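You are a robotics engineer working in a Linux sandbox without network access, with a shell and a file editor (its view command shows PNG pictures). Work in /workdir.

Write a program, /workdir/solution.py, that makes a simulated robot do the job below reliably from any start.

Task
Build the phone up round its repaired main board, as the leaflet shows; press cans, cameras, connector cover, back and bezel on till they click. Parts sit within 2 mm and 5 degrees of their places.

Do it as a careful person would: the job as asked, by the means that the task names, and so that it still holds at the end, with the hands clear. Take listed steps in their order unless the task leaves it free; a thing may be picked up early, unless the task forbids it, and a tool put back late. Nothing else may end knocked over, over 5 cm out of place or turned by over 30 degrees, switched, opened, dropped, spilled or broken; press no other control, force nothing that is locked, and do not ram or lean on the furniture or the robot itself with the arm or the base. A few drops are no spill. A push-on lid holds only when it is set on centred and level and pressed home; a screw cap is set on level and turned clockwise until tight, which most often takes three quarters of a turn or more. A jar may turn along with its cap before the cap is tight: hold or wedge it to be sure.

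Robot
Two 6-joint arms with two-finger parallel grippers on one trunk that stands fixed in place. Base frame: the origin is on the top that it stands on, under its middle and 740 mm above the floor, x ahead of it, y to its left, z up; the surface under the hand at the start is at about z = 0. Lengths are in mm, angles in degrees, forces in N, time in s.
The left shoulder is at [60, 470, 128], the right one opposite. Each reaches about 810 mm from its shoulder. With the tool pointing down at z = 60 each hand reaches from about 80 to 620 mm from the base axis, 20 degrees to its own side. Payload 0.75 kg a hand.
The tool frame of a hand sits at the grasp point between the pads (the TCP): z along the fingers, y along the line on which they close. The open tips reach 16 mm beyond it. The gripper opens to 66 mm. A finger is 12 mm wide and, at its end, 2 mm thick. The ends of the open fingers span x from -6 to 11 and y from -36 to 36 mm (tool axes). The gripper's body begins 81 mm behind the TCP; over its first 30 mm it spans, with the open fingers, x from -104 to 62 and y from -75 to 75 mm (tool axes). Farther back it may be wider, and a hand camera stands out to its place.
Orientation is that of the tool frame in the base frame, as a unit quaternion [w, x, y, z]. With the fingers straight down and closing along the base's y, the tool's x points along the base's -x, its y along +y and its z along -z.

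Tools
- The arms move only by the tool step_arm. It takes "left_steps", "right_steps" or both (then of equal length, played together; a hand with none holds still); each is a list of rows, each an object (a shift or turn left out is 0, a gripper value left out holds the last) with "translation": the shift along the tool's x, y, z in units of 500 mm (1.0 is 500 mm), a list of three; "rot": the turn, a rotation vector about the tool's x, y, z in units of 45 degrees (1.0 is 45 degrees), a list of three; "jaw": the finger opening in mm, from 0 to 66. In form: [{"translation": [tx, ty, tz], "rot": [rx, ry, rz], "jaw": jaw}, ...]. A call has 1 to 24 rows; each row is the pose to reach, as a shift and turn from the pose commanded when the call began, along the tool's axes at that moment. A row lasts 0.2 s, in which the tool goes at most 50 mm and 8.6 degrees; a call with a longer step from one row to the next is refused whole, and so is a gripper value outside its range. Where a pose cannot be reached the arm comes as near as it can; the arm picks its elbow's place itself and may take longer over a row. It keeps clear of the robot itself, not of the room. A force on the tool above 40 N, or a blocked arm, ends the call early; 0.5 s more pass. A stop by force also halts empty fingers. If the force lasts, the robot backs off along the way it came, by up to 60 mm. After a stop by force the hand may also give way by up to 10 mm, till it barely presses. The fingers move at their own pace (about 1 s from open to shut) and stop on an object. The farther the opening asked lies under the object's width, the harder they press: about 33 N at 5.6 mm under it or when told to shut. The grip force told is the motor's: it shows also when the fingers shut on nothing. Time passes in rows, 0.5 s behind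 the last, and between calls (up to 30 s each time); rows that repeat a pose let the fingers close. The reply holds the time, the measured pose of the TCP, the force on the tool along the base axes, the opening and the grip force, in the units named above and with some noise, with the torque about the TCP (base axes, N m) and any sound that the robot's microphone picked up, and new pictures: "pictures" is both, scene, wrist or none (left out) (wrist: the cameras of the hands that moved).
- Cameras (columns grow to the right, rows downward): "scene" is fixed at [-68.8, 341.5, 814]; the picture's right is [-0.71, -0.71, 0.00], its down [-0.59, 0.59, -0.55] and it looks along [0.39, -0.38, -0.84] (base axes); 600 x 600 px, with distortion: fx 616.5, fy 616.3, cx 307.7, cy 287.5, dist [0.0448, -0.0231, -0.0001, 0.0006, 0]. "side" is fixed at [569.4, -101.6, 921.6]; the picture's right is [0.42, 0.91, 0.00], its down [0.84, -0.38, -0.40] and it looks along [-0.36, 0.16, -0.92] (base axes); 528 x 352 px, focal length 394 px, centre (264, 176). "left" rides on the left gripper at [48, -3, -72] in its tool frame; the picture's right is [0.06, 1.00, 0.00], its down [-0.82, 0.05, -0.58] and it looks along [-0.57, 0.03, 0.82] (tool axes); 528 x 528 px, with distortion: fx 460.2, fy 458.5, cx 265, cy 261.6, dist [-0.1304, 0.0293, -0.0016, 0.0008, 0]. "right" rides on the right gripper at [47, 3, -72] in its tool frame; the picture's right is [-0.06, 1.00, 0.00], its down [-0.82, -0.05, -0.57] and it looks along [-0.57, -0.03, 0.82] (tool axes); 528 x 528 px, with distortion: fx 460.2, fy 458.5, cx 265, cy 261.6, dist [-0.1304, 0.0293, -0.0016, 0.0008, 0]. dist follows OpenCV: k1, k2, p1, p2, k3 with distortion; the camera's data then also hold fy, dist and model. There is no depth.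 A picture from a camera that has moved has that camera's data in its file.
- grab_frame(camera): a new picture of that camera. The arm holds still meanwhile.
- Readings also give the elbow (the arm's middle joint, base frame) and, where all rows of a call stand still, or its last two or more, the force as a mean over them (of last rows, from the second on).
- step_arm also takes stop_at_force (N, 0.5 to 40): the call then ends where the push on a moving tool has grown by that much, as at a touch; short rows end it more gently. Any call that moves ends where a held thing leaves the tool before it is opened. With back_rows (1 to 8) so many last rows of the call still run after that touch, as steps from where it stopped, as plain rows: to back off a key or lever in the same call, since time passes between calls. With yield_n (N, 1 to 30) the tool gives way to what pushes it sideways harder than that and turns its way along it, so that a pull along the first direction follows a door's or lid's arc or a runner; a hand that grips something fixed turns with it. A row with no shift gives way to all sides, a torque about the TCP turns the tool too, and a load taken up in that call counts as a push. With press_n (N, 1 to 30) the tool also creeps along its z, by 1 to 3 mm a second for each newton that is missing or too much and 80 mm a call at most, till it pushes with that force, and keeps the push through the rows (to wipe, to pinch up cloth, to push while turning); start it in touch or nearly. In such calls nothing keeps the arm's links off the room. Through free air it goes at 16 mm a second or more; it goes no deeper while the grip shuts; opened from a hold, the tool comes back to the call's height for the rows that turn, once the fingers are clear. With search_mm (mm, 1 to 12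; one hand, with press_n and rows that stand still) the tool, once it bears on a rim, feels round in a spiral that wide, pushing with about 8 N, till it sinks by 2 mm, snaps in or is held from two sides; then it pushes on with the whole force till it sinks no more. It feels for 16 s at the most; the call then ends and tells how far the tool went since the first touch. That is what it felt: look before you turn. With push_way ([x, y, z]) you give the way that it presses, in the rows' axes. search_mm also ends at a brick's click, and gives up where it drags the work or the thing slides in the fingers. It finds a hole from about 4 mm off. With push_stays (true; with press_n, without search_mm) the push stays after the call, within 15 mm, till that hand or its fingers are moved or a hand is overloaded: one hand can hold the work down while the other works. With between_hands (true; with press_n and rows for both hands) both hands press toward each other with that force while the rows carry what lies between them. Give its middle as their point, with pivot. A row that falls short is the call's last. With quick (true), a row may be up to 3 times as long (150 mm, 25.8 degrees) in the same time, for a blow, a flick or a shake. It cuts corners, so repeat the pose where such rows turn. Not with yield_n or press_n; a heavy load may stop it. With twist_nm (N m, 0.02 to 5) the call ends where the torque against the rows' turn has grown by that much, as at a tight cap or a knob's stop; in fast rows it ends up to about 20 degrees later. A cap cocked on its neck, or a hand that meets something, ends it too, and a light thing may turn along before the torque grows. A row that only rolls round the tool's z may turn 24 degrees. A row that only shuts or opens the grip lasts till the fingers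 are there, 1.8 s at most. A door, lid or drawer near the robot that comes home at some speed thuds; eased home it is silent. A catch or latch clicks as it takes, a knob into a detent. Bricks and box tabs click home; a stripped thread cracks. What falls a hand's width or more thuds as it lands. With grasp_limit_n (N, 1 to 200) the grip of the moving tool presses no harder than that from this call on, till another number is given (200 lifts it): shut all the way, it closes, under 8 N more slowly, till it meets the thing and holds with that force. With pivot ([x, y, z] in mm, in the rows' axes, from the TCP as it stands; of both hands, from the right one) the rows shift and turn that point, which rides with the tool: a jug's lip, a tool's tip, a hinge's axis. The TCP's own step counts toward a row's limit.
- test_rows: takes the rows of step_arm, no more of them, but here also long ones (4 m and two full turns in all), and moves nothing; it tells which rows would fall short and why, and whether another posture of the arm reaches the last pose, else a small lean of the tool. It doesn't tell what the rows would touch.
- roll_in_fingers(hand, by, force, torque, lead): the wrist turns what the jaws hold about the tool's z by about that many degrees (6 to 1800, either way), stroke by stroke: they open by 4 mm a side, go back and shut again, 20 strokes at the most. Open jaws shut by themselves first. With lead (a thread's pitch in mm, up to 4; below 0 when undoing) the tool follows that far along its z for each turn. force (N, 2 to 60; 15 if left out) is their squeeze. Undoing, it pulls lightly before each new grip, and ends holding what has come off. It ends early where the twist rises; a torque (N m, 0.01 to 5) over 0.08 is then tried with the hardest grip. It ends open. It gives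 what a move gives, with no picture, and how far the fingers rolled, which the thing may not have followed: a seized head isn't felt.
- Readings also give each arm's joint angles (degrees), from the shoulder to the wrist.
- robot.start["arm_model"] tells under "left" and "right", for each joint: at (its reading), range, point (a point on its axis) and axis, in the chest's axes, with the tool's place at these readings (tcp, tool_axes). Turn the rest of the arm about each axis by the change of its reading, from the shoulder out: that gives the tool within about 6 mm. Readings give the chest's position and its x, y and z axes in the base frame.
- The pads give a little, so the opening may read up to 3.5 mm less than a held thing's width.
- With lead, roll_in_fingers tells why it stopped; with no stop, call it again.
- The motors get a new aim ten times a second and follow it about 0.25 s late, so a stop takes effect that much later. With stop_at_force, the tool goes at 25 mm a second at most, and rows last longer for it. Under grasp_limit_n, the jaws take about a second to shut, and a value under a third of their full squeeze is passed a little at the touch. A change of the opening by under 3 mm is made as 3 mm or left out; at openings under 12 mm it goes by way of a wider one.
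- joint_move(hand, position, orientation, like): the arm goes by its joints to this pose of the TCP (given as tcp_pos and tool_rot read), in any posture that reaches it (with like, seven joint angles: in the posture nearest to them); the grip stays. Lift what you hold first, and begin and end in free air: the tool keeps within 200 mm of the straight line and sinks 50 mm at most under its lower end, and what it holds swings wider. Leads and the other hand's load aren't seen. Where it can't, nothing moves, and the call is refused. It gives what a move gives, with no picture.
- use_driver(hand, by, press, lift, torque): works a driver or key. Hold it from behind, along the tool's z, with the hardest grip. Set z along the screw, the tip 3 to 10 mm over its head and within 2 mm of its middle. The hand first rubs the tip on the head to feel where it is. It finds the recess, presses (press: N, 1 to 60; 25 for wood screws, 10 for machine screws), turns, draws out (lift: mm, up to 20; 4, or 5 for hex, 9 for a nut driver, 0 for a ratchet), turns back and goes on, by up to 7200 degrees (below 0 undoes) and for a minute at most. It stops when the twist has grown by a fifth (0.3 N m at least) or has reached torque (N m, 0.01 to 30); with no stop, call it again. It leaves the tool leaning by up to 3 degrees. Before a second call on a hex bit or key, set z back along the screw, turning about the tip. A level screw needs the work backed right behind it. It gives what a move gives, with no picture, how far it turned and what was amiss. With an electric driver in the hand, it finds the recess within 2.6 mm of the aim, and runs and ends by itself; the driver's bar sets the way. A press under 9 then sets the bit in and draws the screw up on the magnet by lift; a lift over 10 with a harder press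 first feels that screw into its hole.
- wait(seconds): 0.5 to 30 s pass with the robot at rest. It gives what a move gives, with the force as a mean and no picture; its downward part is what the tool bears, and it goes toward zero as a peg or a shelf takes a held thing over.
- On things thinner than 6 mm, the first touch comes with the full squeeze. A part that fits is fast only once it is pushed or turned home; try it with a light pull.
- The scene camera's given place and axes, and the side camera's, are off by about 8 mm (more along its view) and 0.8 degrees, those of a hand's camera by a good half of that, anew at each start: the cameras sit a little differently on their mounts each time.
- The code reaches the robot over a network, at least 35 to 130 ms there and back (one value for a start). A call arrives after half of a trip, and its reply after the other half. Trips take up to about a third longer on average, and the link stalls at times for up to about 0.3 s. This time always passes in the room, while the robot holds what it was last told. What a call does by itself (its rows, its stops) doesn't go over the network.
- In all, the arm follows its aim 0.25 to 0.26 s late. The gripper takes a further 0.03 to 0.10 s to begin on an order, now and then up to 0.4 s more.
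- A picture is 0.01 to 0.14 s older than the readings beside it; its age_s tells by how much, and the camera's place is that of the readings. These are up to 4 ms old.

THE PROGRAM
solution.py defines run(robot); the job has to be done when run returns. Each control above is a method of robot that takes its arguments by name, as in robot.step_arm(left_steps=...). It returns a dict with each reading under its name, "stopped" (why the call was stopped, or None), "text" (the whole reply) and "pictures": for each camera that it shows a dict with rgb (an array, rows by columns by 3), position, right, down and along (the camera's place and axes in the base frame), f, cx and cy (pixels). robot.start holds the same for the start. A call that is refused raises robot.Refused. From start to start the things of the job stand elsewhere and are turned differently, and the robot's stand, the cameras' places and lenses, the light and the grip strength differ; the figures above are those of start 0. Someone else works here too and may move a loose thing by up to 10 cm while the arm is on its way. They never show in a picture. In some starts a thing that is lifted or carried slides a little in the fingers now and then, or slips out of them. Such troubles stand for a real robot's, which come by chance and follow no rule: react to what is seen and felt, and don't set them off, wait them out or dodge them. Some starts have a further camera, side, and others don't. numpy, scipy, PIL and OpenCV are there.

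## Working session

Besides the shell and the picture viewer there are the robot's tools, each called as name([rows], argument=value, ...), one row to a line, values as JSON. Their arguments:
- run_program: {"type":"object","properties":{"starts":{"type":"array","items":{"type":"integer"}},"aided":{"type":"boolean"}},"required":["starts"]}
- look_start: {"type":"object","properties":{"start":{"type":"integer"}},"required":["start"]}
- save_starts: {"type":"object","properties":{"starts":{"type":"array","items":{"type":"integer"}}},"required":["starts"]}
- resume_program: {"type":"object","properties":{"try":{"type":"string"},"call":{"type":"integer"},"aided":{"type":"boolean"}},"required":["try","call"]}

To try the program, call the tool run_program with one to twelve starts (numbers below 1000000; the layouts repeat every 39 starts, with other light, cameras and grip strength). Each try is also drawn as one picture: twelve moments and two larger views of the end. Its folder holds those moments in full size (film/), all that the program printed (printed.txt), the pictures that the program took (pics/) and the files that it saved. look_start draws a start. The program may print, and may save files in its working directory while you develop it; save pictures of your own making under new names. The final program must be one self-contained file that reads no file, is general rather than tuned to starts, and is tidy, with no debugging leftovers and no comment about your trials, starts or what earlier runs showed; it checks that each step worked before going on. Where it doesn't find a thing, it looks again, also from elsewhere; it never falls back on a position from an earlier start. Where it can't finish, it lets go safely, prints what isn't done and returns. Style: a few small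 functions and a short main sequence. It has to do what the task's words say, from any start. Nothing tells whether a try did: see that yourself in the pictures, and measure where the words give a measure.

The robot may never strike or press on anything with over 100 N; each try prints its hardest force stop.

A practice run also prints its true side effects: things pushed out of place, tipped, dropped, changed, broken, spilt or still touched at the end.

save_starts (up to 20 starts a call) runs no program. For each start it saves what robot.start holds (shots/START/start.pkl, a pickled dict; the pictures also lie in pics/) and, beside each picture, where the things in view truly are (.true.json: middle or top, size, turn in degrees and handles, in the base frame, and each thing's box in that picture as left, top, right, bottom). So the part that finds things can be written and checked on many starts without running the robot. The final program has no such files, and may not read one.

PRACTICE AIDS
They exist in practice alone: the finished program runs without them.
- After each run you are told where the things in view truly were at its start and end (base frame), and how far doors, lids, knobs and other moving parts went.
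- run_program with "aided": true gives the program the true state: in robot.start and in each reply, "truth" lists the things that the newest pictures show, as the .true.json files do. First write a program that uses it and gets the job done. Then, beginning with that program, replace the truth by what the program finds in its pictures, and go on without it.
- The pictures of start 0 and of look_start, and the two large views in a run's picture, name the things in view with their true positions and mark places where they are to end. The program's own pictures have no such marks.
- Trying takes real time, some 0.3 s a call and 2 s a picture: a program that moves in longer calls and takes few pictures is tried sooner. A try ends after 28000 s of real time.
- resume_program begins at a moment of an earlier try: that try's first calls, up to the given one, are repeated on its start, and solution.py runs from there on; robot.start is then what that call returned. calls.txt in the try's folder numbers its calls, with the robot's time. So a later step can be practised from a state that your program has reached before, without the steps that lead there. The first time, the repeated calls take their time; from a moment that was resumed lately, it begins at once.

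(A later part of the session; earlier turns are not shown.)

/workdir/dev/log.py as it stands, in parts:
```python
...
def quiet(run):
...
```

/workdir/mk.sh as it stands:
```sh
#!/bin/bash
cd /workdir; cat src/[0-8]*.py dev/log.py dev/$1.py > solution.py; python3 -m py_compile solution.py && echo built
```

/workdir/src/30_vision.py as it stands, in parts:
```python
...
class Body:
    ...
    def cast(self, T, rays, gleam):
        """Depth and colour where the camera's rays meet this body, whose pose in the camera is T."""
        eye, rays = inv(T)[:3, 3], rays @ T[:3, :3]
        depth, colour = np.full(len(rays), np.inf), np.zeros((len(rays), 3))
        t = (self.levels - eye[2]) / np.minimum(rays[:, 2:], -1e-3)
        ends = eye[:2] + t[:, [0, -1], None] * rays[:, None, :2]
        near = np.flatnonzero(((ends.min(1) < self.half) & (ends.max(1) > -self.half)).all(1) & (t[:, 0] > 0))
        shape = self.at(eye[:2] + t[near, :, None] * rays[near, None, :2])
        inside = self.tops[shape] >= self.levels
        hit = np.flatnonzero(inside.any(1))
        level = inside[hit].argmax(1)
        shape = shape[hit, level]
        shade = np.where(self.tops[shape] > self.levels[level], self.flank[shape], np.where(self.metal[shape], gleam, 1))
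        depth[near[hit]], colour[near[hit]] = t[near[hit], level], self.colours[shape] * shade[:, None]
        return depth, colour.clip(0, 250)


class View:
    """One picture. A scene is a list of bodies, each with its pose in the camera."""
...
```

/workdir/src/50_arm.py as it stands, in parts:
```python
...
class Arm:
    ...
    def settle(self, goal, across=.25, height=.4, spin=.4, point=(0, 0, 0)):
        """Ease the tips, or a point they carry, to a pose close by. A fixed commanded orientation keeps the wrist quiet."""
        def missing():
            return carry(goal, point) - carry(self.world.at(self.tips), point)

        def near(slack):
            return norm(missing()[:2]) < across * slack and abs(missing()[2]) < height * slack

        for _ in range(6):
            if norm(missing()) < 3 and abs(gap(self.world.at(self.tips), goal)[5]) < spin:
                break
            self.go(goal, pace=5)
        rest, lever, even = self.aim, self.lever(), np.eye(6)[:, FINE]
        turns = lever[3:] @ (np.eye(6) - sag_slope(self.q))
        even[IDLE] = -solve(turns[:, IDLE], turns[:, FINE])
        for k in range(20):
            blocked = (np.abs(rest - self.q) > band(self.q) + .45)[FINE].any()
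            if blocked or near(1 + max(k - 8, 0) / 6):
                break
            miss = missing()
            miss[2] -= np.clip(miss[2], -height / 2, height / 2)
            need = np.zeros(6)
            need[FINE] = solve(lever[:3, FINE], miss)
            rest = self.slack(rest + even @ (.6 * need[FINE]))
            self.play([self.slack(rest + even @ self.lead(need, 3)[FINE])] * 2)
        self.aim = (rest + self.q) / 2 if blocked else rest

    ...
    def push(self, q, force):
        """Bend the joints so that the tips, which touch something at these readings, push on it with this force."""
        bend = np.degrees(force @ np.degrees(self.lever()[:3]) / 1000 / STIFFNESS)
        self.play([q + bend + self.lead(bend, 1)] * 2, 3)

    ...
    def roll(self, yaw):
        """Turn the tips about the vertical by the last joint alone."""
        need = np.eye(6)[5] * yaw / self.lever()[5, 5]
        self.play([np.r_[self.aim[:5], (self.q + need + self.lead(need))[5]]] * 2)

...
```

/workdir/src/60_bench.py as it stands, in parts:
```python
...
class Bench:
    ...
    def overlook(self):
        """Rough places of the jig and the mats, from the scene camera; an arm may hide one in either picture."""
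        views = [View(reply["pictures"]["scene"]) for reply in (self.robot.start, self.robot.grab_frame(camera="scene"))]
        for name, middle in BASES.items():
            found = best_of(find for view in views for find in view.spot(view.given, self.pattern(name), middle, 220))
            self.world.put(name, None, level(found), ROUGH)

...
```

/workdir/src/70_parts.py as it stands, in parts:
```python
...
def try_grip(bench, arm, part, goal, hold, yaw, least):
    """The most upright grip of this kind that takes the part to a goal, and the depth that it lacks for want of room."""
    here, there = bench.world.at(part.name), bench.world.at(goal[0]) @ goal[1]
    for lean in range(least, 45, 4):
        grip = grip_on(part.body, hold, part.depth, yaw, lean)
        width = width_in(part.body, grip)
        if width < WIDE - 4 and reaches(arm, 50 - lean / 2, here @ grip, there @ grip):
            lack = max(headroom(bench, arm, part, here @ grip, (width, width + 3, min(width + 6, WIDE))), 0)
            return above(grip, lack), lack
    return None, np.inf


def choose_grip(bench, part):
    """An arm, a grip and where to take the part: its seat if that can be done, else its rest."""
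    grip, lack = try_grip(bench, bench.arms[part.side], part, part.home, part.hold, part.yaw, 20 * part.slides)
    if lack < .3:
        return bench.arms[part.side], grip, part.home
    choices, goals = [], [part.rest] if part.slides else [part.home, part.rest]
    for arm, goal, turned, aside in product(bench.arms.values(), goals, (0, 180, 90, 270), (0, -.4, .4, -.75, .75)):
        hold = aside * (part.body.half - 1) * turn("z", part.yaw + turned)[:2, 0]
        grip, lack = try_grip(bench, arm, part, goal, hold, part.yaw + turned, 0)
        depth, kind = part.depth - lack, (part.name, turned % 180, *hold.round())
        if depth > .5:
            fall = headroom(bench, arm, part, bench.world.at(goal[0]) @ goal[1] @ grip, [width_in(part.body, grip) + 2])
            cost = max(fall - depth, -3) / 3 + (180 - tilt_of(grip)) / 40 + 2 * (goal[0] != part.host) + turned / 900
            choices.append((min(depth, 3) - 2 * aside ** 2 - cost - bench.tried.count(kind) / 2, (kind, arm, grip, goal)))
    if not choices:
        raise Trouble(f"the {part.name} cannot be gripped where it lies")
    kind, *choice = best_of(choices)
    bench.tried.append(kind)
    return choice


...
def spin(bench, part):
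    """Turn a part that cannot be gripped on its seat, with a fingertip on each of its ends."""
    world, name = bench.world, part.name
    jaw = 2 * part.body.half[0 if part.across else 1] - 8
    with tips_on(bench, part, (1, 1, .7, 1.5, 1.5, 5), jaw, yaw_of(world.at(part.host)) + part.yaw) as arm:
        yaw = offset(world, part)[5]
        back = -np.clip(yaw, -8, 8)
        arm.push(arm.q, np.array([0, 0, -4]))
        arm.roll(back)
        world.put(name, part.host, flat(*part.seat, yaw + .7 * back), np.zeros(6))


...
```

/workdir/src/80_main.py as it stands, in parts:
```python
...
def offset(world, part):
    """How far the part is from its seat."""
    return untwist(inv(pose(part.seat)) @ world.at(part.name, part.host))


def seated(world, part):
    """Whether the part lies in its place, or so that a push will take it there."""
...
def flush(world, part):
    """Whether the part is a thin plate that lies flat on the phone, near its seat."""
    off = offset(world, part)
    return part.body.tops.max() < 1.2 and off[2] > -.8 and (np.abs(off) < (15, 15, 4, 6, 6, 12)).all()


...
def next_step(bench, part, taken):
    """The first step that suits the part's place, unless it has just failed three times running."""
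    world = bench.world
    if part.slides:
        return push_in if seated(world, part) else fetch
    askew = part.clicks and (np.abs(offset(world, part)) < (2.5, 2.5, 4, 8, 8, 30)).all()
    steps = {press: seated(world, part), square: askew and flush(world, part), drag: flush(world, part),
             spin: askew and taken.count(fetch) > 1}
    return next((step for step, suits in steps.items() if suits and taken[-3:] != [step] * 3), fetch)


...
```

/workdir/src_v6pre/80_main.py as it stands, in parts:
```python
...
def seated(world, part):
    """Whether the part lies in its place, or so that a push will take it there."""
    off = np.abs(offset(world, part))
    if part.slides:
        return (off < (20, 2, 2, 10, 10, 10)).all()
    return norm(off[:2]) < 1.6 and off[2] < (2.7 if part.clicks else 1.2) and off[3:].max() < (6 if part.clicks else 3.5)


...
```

```bash
cd /workdir && cp -r src src_v7pre && python3 - <<'E'
import re
p='src/80_main.py'; s=open(p).read()
old=s[s.index("    askew = part.clicks and"):s.index("    return next((step for step")]
new='''    off = np.abs(offset(world, part))
    near = part.clicks and (off < (2.5, 2.5, 4, 8, 8, 30)).all()
    steps = {press: seated(world, part), square: near and flush(world, part), drag: flush(world, part),
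             spin: near and off[5] > part.askew}
'''
s=s.replace(old,new); open(p,'w').write(s)
p='src/70_parts.py'; s=open(p).read()
s=s.replace('''"""Turn a part that cannot be gripped on its seat, with a fingertip on each of its ends."""''','''"""Turn a part that lies askew on its seat, with a fingertip on each of its ends."""''')
s=s.replace("arm.push(arm.q, np.array([0, 0, -4]))\n        arm.roll(back)","arm.push(arm.q, np.array([0, 0, -7]))\n        arm.roll(back)")
open(p,'w').write(s)
E
diff -r src_v7pre src; cat dev/e36.py; ./mk.sh e36; awk 'length>120{print FILENAME": "FNR": "length}' src/*.py
```

```text
diff -r src_v7pre/70_parts.py src/70_parts.py
286c286
<     """Turn a part that cannot be gripped on its seat, with a fingertip on each of its ends."""
---
>     """Turn a part that lies askew on its seat, with a fingertip on each of its ends."""
292c292
<         arm.push(arm.q, np.array([0, 0, -4]))
---
>         arm.push(arm.q, np.array([0, 0, -7]))
diff -r src_v7pre/80_main.py src/80_main.py
54,56c54,57
<     askew = part.clicks and (np.abs(offset(world, part)) < (2.5, 2.5, 4, 8, 8, 30)).all()
<     steps = {press: seated(world, part), square: askew and flush(world, part), drag: flush(world, part),
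<              spin: askew and taken.count(fetch) > 1}
---
>     off = np.abs(offset(world, part))
>     near = part.clicks and (off < (2.5, 2.5, 4, 8, 8, 30)).all()
>     steps = {press: seated(world, part), square: near and flush(world, part), drag: flush(world, part),
>              spin: near and off[5] > part.askew}
PARTS=PARTS[:6]
KEY={'large can':'large shield','small can':'small shield','large camera':'large camera','small camera':'small camera','connector cover':'connector cover'}
def true(b,name):
    r=b.robot.grab_frame(camera='scene')
    return [(t['centre'],t['yaw'],t['tilt']) for t in r.get('truth',[]) if KEY[name] in t['name']]
def _a_drag2(f,tag):
    def g(b,part):
        o=offset(b.world,part); t=now(b); f(b,part); print(tag,part.name,b.arm.side,o[[0,1,2,5]],'->',offset(b.world,part)[[0,1,2,5]],'t=%.0f-%.0f'%(t,now(b)),PUSH)
    return g
spin=_a_drag2(spin,'spin')
_ns=next_step
def next_step(b,part,taken): return _ns(b,part,[fetch,fetch,None]+taken if part.name in ('large can','connector cover') else taken)
_install=install; RNG=[0]
def install(b,part):
    if part.name not in ('large can','connector cover','small can'): return _install(b,part)
    g=RNG[0]
    d=flat(0,0,0,g.choice([-1,1])*(g.uniform(9,16) if 'cover' in part.name else g.uniform(5,9)))
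    try:
        arm,grip,_=choose_grip(b,part); b.use(arm); pick(b,part,grip); rise(arm,28)
        place(b,part,part.host,pose(part.seat)@d@flat(z=.2))
    except Trouble as e: print(e); recover(b,part)
    print('SET',part.name,untwist(d)[5].round(),offset(b.world,part))
    _install(b,part); print('DONE',part.name,'t=%.0f'%now(b))
_run=run
def run(robot):
    RNG[0]=np.random.default_rng(int(abs(sum(robot.start['left_tcp_pos']))*10)+int(robot.start['pictures']['scene']['rgb'].sum()))
    _run(robot)
run=quiet(run)
built
src/30_vision.py: 73: 121
src/50_arm.py: 146: 124
src/60_bench.py: 118: 121
src/70_parts.py: 103: 121
src/70_parts.py: 127: 122
```

```bash
cd /workdir && python3 - <<'E'
def sub(p,a,b):
    s=open(p).read(); assert a in s,(p,a); open(p,'w').write(s.replace(a,b))
sub('src/30_vision.py','''        shade = np.where(self.tops[shape] > self.levels[level], self.flank[shape], np.where(self.metal[shape], gleam, 1))
''','''        on_flank = self.tops[shape] > self.levels[level]
        shade = np.where(on_flank, self.flank[shape], np.where(self.metal[shape], gleam, 1))
''')
sub('src/50_arm.py','''"""Ease the tips, or a point they carry, to a pose close by. A fixed commanded orientation keeps the wrist quiet."""''',
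 '''"""Ease the tips, or a point they carry, to a pose close by. One commanded orientation keeps the wrist quiet."""''')
sub('src/60_bench.py','''        views = [View(reply["pictures"]["scene"]) for reply in (self.robot.start, self.robot.grab_frame(camera="scene"))]
''','''        replies = self.robot.start, self.robot.grab_frame(camera="scene")
        views = [View(reply["pictures"]["scene"]) for reply in replies]
''')
sub('src/70_parts.py','''"""The most upright grip of this kind that takes the part to a goal, and the depth that it lacks for want of room."""''',
 '''"""The most upright grip of this kind that takes the part to a goal, and the depth it lacks for want of room."""''')
sub('src/70_parts.py','''            choices.append((min(depth, 3) - 2 * aside ** 2 - cost - bench.tried.count(kind) / 2, (kind, arm, grip, goal)))
''','''            merit = min(depth, 3) - 2 * aside ** 2 - cost - bench.tried.count(kind) / 2
            choices.append((merit, (kind, arm, grip, goal)))
''')
E
awk 'length>120{print FILENAME": "FNR": "length}' src/*.py; ./mk.sh e36
```

```text
built
```

run_program(starts=[34,35,36,37,38,32])

```text
start 34: the program ran to its end; ended at 781 s after 470 calls; force stops 0; side effects: none; picture: runs/051_start34/film.png
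truly, at the start (base frame, mm): repaired main board middle [193.0, 200.0, 16.0], turned -87.0 degrees; phone earpiece middle [318.0, 124.0, 15.0], turned -87.0 degrees; coin motor middle [198.0, 121.0, 15.0], turned -87.0 degrees; loudspeaker box middle [368.0, 215.0, 16.0], turned -87.0 degrees; small charging board middle [372.0, 145.0, 15.0], turned -87.0 degrees; flat phone battery middle [196.0, -206.0, 15.0], turned -112.0 degrees; charging coil plate middle [271.0, -235.0, 13.0], turned -112.0 degrees; sim card carrier middle [354.0, -255.0, 15.0], turned -112.0 degrees; large shield can middle [258.0, 214.0, 14.0], turned -87.0 degrees; small shield can middle [260.0, 169.0, 14.0], turned -87.0 degrees; connector cover middle [263.0, 121.0, 14.0], turned -87.0 degrees; large camera middle [313.0, 217.0, 15.0], turned -87.0 degrees; small camera middle [315.0, 172.0, 15.0], turned -87.0 degrees; teal phone back middle [208.0, -312.0, 14.0], turned -112.0 degrees; camera bezel middle [333.0, -324.0, 14.0], turned -112.0 degrees; open phone frame middle [308.0, -50.0, 27.0], turned -90.0 degrees
truly, at the end (base frame, mm): repaired main board middle [348.0, -51.0, 28.0], turned -90.0 degrees; phone earpiece middle [318.0, 124.0, 15.0], turned -87.0 degrees; coin motor middle [198.0, 121.0, 15.0], turned -87.0 degrees; loudspeaker box middle [368.0, 215.0, 16.0], turned -87.0 degrees; small charging board middle [372.0, 145.0, 15.0], turned -87.0 degrees; flat phone battery middle [196.0, -206.0, 15.0], turned -112.0 degrees; charging coil plate middle [271.0, -235.0, 13.0], turned -112.0 degrees; sim card carrier middle [354.0, -255.0, 15.0], turned -112.0 degrees; large shield can middle [353.0, -52.0, 27.0], turned -90.0 degrees; small shield can middle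 [344.0, -71.0, 27.0], turned -90.0 degrees; connector cover middle [335.0, -52.0, 27.0], turned -89.0 degrees; large camera middle [357.0, -32.0, 28.0], turned -90.0 degrees; small camera middle [340.0, -32.0, 28.0], turned -90.0 degrees; teal phone back middle [208.0, -312.0, 14.0], turned -112.0 degrees; camera bezel middle [333.0, -324.0, 14.0], turned -112.0 degrees; wide parts board middle [252.0, -282.0, 7.0], turned -112.0 degrees
BAD placed large can on main board [0.26 0.03 0.25 0.41 0.62 0.25]
SET large can -5.0 [ 0.26  0.    0.45  0.44  0.6  -5.09]
spin large can right [ 0.26  0.    0.45 -5.09] -> [ 0.3  -0.12  0.43  0.66] t=165-205 [7, 70, 1]
DONE large can t=234
BAD placed small can on main board [-0.06 -0.3   0.21  0.18  0.19 -0.34]
SET small can 7.0 [-0.02 -0.3   0.41  0.17  0.2   6.58]
spin small can right [-0.02 -0.3   0.41  6.58] -> [ 0.1  -0.33  0.26  1.51] t=297-335 [7, 77, 0]
DONE small can t=366
BAD placed connector cover on main board [ 0.12  0.49  0.25  0.17  0.4  -2.35]
SET connector cover 15.0 [-0.01  0.51  0.45  0.12  0.41 12.74]
spin connector cover right [-0.01  0.51  0.45 12.74] -> [0.18 0.48 0.35 8.86] t=634-678 [7, 74, 1]
spin connector cover right [0.18 0.48 0.35 8.86] -> [0.1  0.55 0.32 4.33] t=678-708 [7, 74, 0]
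spin connector cover right [0.1  0.55 0.32 4.33] -> [0.11 0.2  0.3  0.51] t=708-740 [7, 74, 1]
DONE connector cover t=776
The phone is built up.

start 35: the program ran to its end; ended at 1018 s after 616 calls; force stops 0; side effects: none; picture: runs/051_start35/film.png
truly, at the start (base frame, mm): repaired main board middle [247.0, 247.0, 16.0], turned -121.0 degrees; phone earpiece middle [306.0, 113.0, 15.0], turned -121.0 degrees; coin motor middle [205.0, 178.0, 15.0], turned -121.0 degrees; loudspeaker box middle [399.0, 160.0, 16.0], turned -121.0 degrees; small charging board middle [363.0, 100.0, 15.0], turned -121.0 degrees; flat phone battery middle [180.0, -215.0, 15.0], turned -71.0 degrees; charging coil plate middle [256.0, -190.0, 13.0], turned -71.0 degrees; sim card carrier middle [332.0, -151.0, 15.0], turned -71.0 degrees; large shield can middle [307.0, 221.0, 14.0], turned -121.0 degrees; small shield can middle [284.0, 183.0, 14.0], turned -121.0 degrees; connector cover middle [259.0, 142.0, 14.0], turned -121.0 degrees; large camera middle [355.0, 193.0, 15.0], turned -121.0 degrees; small camera middle [331.0, 154.0, 15.0], turned -121.0 degrees; teal phone back middle [258.0, -289.0, 14.0], turned -71.0 degrees; camera bezel middle [360.0, -218.0, 14.0], turned -71.0 degrees; open phone frame middle [308.0, -50.0, 27.0], turned -90.0 degrees
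truly, at the end (base frame, mm): repaired main board middle [349.0, -50.0, 28.0], turned -90.0 degrees; phone earpiece middle [306.0, 113.0, 15.0], turned -121.0 degrees; coin motor middle [205.0, 178.0, 15.0], turned -121.0 degrees; loudspeaker box middle [399.0, 160.0, 16.0], turned -121.0 degrees; small charging board middle [363.0, 100.0, 15.0], turned -121.0 degrees; flat phone battery middle [180.0, -215.0, 15.0], turned -71.0 degrees; charging coil plate middle [256.0, -190.0, 13.0], turned -71.0 degrees; sim card carrier middle [332.0, -151.0, 15.0], turned -71.0 degrees; large shield can middle [354.0, -51.0, 27.0], turned -90.0 degrees; small shield can middle [345.0, -70.0, 27.0], turned -89.0 degrees; connector cover middle [336.0, -51.0, 27.0], turned -90.0 degrees; large camera middle [358.0, -31.0, 28.0], turned -90.0 degrees; small camera middle [341.0, -31.0, 28.0], turned -90.0 degrees; teal phone back middle [258.0, -289.0, 14.0], turned -71.0 degrees; camera bezel middle [360.0, -218.0, 14.0], turned -71.0 degrees; wide parts board middle [272.0, -237.0, 7.0], turned -71.0 degrees
BAD placed large can on main board [ 0.24  0.01  0.44 -0.43  0.6  -0.7 ]
SET large can 7.0 [ 0.24  0.04  0.64 -0.47  0.57  6.56]
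spin large can right [0.24 0.04 0.64 6.56] -> [0.37 0.15 0.47 6.34] t=174-215 [7, 70, 1]
spin large can right [0.37 0.15 0.47 6.34] -> [0.32 0.08 0.45 5.96] t=215-250 [7, 70, 1]
spin large can right [0.32 0.08 0.45 5.96] -> [0.18 0.02 0.43 4.78] t=250-278 [7, 70, 0]
grip large can right [0.   0.   0.43] yaw 180 lean 0 main board
DONE large can t=391
BAD placed small can on main board [ 0.14 -0.35  0.02  0.03  0.07 -0.02]
SET small can -9.0 [ 0.09 -0.37  0.22  0.04  0.07 -8.87]
spin small can right [ 0.09 -0.37  0.22 -8.87] -> [ 0.07 -0.23  0.33  7.  ] t=463-508 [7, 78, 1]
spin small can right [ 0.07 -0.23  0.33  7.  ] -> [-0.29 -0.12  0.37  1.12] t=508-544 [7, 77, 0]
DONE small can t=585
BAD placed connector cover on main board [ 0.06  0.45  0.36  0.29 -0.26  1.37]
SET connector cover -13.0 [  0.16   0.43   0.56   0.25  -0.29 -11.75]
spin connector cover right [  0.16   0.43   0.56 -11.75] -> [ 0.27  0.68  0.23 -5.51] t=891-941 [7, 75, 1]
spin connector cover right [ 0.27  0.68  0.23 -5.51] -> [-0.25  0.49  0.33 -0.11] t=941-975 [7, 74, 0]
DONE connector cover t=1013
The phone is built up.

start 36: the program ran to its end; ended at 888 s after 556 calls; force stops 0; side effects: none; picture: runs/051_start36/film.png
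truly, at the start (base frame, mm): repaired main board middle [268.0, 154.0, 16.0], turned -95.0 degrees; phone earpiece middle [380.0, 60.0, 15.0], turned -95.0 degrees; coin motor middle [261.0, 74.0, 15.0], turned -95.0 degrees; loudspeaker box middle [443.0, 143.0, 16.0], turned -95.0 degrees; small charging board middle [437.0, 73.0, 15.0], turned -95.0 degrees; flat phone battery middle [282.0, -199.0, 15.0], turned -110.0 degrees; charging coil plate middle [357.0, -226.0, 13.0], turned -110.0 degrees; sim card carrier middle [441.0, -244.0, 15.0], turned -110.0 degrees; large shield can middle [334.0, 158.0, 14.0], turned -95.0 degrees; small shield can middle [330.0, 113.0, 14.0], turned -95.0 degrees; connector cover middle [325.0, 65.0, 14.0], turned -95.0 degrees; large camera middle [389.0, 153.0, 15.0], turned -95.0 degrees; small camera middle [385.0, 108.0, 15.0], turned -95.0 degrees; teal phone back middle [296.0, -306.0, 14.0], turned -110.0 degrees; camera bezel middle [421.0, -313.0, 14.0], turned -110.0 degrees; open phone frame middle [358.0, -50.0, 27.0], turned -90.0 degrees
truly, at the end (base frame, mm): repaired main board middle [399.0, -51.0, 28.0], turned -90.0 degrees; phone earpiece middle [380.0, 60.0, 15.0], turned -95.0 degrees; coin motor middle [261.0, 74.0, 15.0], turned -95.0 degrees; loudspeaker box middle [443.0, 143.0, 16.0], turned -95.0 degrees; small charging board middle [437.0, 73.0, 15.0], turned -95.0 degrees; flat phone battery middle [282.0, -199.0, 15.0], turned -110.0 degrees; charging coil plate middle [357.0, -226.0, 13.0], turned -110.0 degrees; sim card carrier middle [441.0, -244.0, 15.0], turned -110.0 degrees; large shield can middle [404.0, -52.0, 27.0], turned -90.0 degrees; small shield can middle [395.0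, -71.0, 27.0], turned -90.0 degrees; connector cover middle [385.0, -52.0, 27.0], turned -90.0 degrees; large camera middle [408.0, -32.0, 28.0], turned -91.0 degrees; small camera middle [391.0, -32.0, 28.0], turned -90.0 degrees; teal phone back middle [296.0, -306.0, 14.0], turned -110.0 degrees; camera bezel middle [421.0, -313.0, 14.0], turned -110.0 degrees; wide parts board middle [340.0, -273.0, 7.0], turned -110.0 degrees
BAD placed large can on main board [ 0.26 -0.11  0.4   0.59  0.05  1.01]
SET large can -7.0 [ 0.25 -0.14  0.6   0.59  0.02 -6.25]
spin large can right [ 0.25 -0.14  0.6  -6.25] -> [ 0.27  0.03  0.38 -0.01] t=190-234 [7, 57, 0]
DONE large can t=274
BAD placed small can on main board [-0.23 -0.14  0.44  0.31 -0.51 -0.41]
SET small can 7.0 [-0.21 -0.17  0.64  0.33 -0.5   6.16]
spin small can right [-0.21 -0.17  0.64  6.16] -> [-0.05 -0.21  0.18  1.03] t=350-392 [7, 66, 0]
DONE small can t=435
BAD placed connector cover on main board [-0.2   0.28  0.47  0.02  0.05 -0.2 ]
SET connector cover -11.0 [ -0.15   0.32   0.67   0.02   0.05 -11.06]
spin connector cover right [ -0.15   0.32   0.67 -11.06] -> [ 0.18  0.54  0.34 -7.53] t=762-807 [7, 63, 0]
spin connector cover right [ 0.18  0.54  0.34 -7.53] -> [ 0.13  0.67  0.32 -0.12] t=807-838 [7, 63, 1]
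DONE connector cover t=884
The phone is built up.

start 37: the program ran to its end; ended at 828 s after 499 calls; force stops 0; side effects: none; picture: runs/051_start37/film.png
truly, at the start (base frame, mm): repaired main board middle [250.0, 222.0, 16.0], turned -119.0 degrees; phone earpiece middle [315.0, 92.0, 15.0], turned -119.0 degrees; coin motor middle [211.0, 152.0, 15.0], turned -119.0 degrees; loudspeaker box middle [405.0, 142.0, 16.0], turned -119.0 degrees; small charging board middle [371.0, 81.0, 15.0], turned -119.0 degrees; flat phone battery middle [229.0, -231.0, 15.0], turned -75.0 degrees; charging coil plate middle [306.0, -209.0, 13.0], turned -75.0 degrees; sim card carrier middle [385.0, -175.0, 15.0], turned -75.0 degrees; large shield can middle [311.0, 200.0, 14.0], turned -119.0 degrees; small shield can middle [290.0, 160.0, 14.0], turned -119.0 degrees; connector cover middle [266.0, 118.0, 14.0], turned -119.0 degrees; large camera middle [359.0, 173.0, 15.0], turned -119.0 degrees; small camera middle [338.0, 134.0, 15.0], turned -119.0 degrees; teal phone back middle [302.0, -309.0, 14.0], turned -75.0 degrees; camera bezel middle [409.0, -244.0, 14.0], turned -75.0 degrees; open phone frame middle [308.0, -50.0, 27.0], turned -90.0 degrees
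truly, at the end (base frame, mm): repaired main board middle [348.0, -51.0, 28.0], turned -90.0 degrees; phone earpiece middle [315.0, 92.0, 15.0], turned -119.0 degrees; coin motor middle [211.0, 152.0, 15.0], turned -119.0 degrees; loudspeaker box middle [405.0, 142.0, 16.0], turned -119.0 degrees; small charging board middle [371.0, 81.0, 15.0], turned -119.0 degrees; flat phone battery middle [229.0, -231.0, 15.0], turned -75.0 degrees; charging coil plate middle [306.0, -209.0, 13.0], turned -75.0 degrees; sim card carrier middle [385.0, -175.0, 15.0], turned -75.0 degrees; large shield can middle [353.0, -52.0, 27.0], turned -90.0 degrees; small shield can middle [344.0, -71.0, 27.0], turned -90.0 degrees; connector cover middle [335.0, -52.0, 27.0], turned -88.0 degrees; large camera middle [357.0, -32.0, 28.0], turned -90.0 degrees; small camera middle [340.0, -32.0, 28.0], turned -90.0 degrees; teal phone back middle [302.0, -309.0, 14.0], turned -75.0 degrees; camera bezel middle [409.0, -244.0, 14.0], turned -75.0 degrees; wide parts board middle [319.0, -258.0, 7.0], turned -75.0 degrees
BAD placed large can on main board [-0.04 -0.01  0.35 -0.04  0.19  1.59]
SET large can -6.0 [-0.04 -0.    0.55 -0.03  0.2  -4.21]
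spin large can right [-0.04 -0.    0.55 -4.21] -> [ 0.12 -0.05  0.23  0.34] t=177-224 [7, 69, 0]
DONE large can t=263
BAD placed small can on main board [ 0.01  0.06  0.27 -0.17  0.07  0.52]
SET small can -7.0 [ 0.02  0.05  0.47 -0.17  0.08 -6.1 ]
spin small can right [ 0.02  0.05  0.47 -6.1 ] -> [0.02 0.06 0.27 0.21] t=332-373 [7, 77, 1]
DONE small can t=407
BAD placed connector cover on main board [-0.23  0.24  0.31  0.21  0.09 -0.55]
SET connector cover 13.0 [-0.28  0.18  0.51  0.2   0.11 12.16]
spin connector cover right [-0.28  0.18  0.51 12.16] -> [-0.12  0.47  0.31  9.14] t=703-755 [7, 73, 0]
spin connector cover right [-0.12  0.47  0.31  9.14] -> [0.3  0.2  0.17 2.39] t=755-787 [7, 74, 1]
DONE connector cover t=823
The phone is built up.

start 38: the program ran to its end; ended at 882 s after 551 calls; force stops 0; side effects: none; picture: runs/051_start38/film.png
truly, at the start (base frame, mm): repaired main board middle [204.0, 130.0, 16.0], turned -58.0 degrees; phone earpiece middle [350.0, 123.0, 15.0], turned -58.0 degrees; coin motor middle [246.0, 62.0, 15.0], turned -58.0 degrees; loudspeaker box middle [350.0, 227.0, 16.0], turned -58.0 degrees; small charging board middle [387.0, 167.0, 15.0], turned -58.0 degrees; flat phone battery middle [195.0, -213.0, 15.0], turned -87.0 degrees; charging coil plate middle [275.0, -209.0, 13.0], turned -87.0 degrees; sim card carrier middle [359.0, -193.0, 15.0], turned -87.0 degrees; large shield can middle [254.0, 173.0, 14.0], turned -58.0 degrees; small shield can middle [277.0, 135.0, 14.0], turned -58.0 degrees; connector cover middle [303.0, 94.0, 14.0], turned -58.0 degrees; large camera middle [301.0, 202.0, 15.0], turned -58.0 degrees; small camera middle [324.0, 164.0, 15.0], turned -58.0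 degrees; teal phone back middle [249.0, -306.0, 14.0], turned -87.0 degrees; camera bezel middle [368.0, -265.0, 14.0], turned -87.0 degrees; open phone frame middle [308.0, -50.0, 27.0], turned -90.0 degrees
truly, at the end (base frame, mm): repaired main board middle [348.0, -51.0, 28.0], turned -90.0 degrees; phone earpiece middle [350.0, 123.0, 15.0], turned -58.0 degrees; loudspeaker box middle [350.0, 227.0, 16.0], turned -58.0 degrees; small charging board middle [387.0, 167.0, 15.0], turned -58.0 degrees; flat phone battery middle [195.0, -213.0, 15.0], turned -87.0 degrees; charging coil plate middle [275.0, -209.0, 13.0], turned -87.0 degrees; sim card carrier middle [359.0, -193.0, 15.0], turned -87.0 degrees; large shield can middle [353.0, -52.0, 27.0], turned -92.0 degrees; small shield can middle [344.0, -71.0, 27.0], turned -90.0 degrees; connector cover middle [335.0, -52.0, 27.0], turned -89.0 degrees; large camera middle [357.0, -32.0, 28.0], turned -90.0 degrees; small camera middle [340.0, -32.0, 28.0], turned -91.0 degrees; teal phone back middle [249.0, -306.0, 14.0], turned -87.0 degrees; camera bezel middle [368.0, -265.0, 14.0], turned -87.0 degrees; wide parts board middle [277.0, -259.0, 7.0], turned -87.0 degrees; black spacer middle [293.0, -527.0, 10.0], turned -90.0 degrees
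BAD placed large can on main board [ 0.19 -0.13  0.15  0.17  0.53  0.06]
SET large can -9.0 [ 0.17 -0.15  0.35  0.2   0.51 -8.68]
spin large can right [ 0.17 -0.15  0.35 -8.68] -> [ 0.19  0.15  0.33 -2.4 ] t=193-239 [7, 70, 0]
DONE large can t=277
BAD placed small can on main board [-0.02 -0.03  0.11  0.08  0.24 -0.31]
SET small can -5.0 [-0.02 -0.02  0.31  0.09  0.24 -5.74]
spin small can right [-0.02 -0.02  0.31 -5.74] -> [ 0.13  0.13  0.36 -0.08] t=342-384 [7, 77, 0]
DONE small can t=418
BAD placed connector cover on main board [ 0.03  0.31  0.29  0.29 -0.39  1.71]
SET connector cover 12.0 [-0.04  0.31  0.49  0.33 -0.36 14.18]
spin connector cover right [-0.04  0.31  0.49 14.18] -> [-0.06  0.51  0.27 10.54] t=731-772 [7, 75, 1]
spin connector cover right [-0.06  0.51  0.27 10.54] -> [-0.21  0.42  0.23  7.15] t=772-807 [7, 75, 1]
spin connector cover right [-0.21  0.42  0.23  7.15] -> [-0.    0.41  0.3   1.36] t=807-843 [7, 75, 0]
DONE connector cover t=877
The phone is built up.

start 32: the program ran to its end; ended at 747 s after 446 calls; force stops 0; side effects: none; picture: runs/051_start32/film.png
truly, at the start (base frame, mm): repaired main board middle [152.0, 257.0, 16.0], turned -116.0 degrees; phone earpiece middle [223.0, 130.0, 15.0], turned -116.0 degrees; coin motor middle [117.0, 185.0, 15.0], turned -116.0 degrees; loudspeaker box middle [311.0, 185.0, 16.0], turned -116.0 degrees; small charging board middle [280.0, 122.0, 15.0], turned -116.0 degrees; flat phone battery middle [144.0, -135.0, 15.0], turned -82.0 degrees; charging coil plate middle [223.0, -124.0, 13.0], turned -82.0 degrees; sim card carrier middle [306.0, -100.0, 15.0], turned -82.0 degrees; large shield can middle [214.0, 237.0, 14.0], turned -116.0 degrees; small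 shield can middle [195.0, 197.0, 14.0], turned -116.0 degrees; connector cover middle [174.0, 154.0, 14.0], turned -116.0 degrees; large camera middle [264.0, 213.0, 15.0], turned -116.0 degrees; small camera middle [244.0, 173.0, 15.0], turned -116.0 degrees; teal phone back middle [206.0, -222.0, 14.0], turned -82.0 degrees; camera bezel middle [320.0, -171.0, 14.0], turned -82.0 degrees; thumb nut middle [341.0, -477.0, 12.0], turned -90.0 degrees
truly, at the end (base frame, mm): repaired main board middle [348.0, -1.0, 28.0], turned -90.0 degrees; phone earpiece middle [223.0, 130.0, 15.0], turned -116.0 degrees; coin motor middle [117.0, 185.0, 15.0], turned -116.0 degrees; loudspeaker box middle [311.0, 185.0, 16.0], turned -116.0 degrees; small charging board middle [280.0, 122.0, 15.0], turned -116.0 degrees; flat phone battery middle [144.0, -135.0, 15.0], turned -82.0 degrees; charging coil plate middle [223.0, -124.0, 13.0], turned -82.0 degrees; sim card carrier middle [306.0, -100.0, 15.0], turned -82.0 degrees; large shield can middle [353.0, -2.0, 27.0], turned -91.0 degrees; small shield can middle [344.0, -21.0, 27.0], turned -90.0 degrees; connector cover middle [335.0, -2.0, 27.0], turned -88.0 degrees; large camera middle [357.0, 18.0, 28.0], turned -90.0 degrees; small camera middle [340.0, 18.0, 28.0], turned -90.0 degrees; teal phone back middle [206.0, -222.0, 14.0], turned -82.0 degrees; camera bezel middle [320.0, -171.0, 14.0], turned -82.0 degrees; black spacer middle [293.0, -477.0, 10.0], turned -90.0 degrees
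BAD placed large can on main board [ 0.27 -0.28  0.22  0.07  0.62  0.65]
SET large can -7.0 [ 0.23 -0.31  0.42  0.11  0.62 -6.61]
spin large can right [ 0.23 -0.31  0.42 -6.61] -> [ 0.43  0.02  0.49 -0.53] t=169-210 [7, 53, 0]
DONE large can t=242
BAD placed small can on main board [ 0.19  0.23 -0.08  0.07  0.38  0.23]
SET small can -6.0 [ 0.22  0.21  0.12  0.09  0.38 -5.78]
spin small can right [ 0.22  0.21  0.12 -5.78] -> [ 0.32  0.03  0.31 -0.34] t=308-349 [7, 64, 1]
DONE small can t=389
BAD placed connector cover on main board [ 0.03  0.13  0.23  0.04  0.41 -3.21]
SET connector cover 14.0 [-0.    0.14  0.43 -0.01  0.42 11.19]
spin connector cover right [-0.    0.14  0.43 11.19] -> [0.03 0.2  0.35 8.13] t=631-677 [7, 58, 0]
spin connector cover right [0.03 0.2  0.35 8.13] -> [0.11 0.39 0.46 2.53] t=677-706 [7, 59, 0]
DONE connector cover t=743
The phone is built up.
```

```bash
cd /workdir && cp -r src src_v7 && ./mk.sh e26
```

```text
built
```

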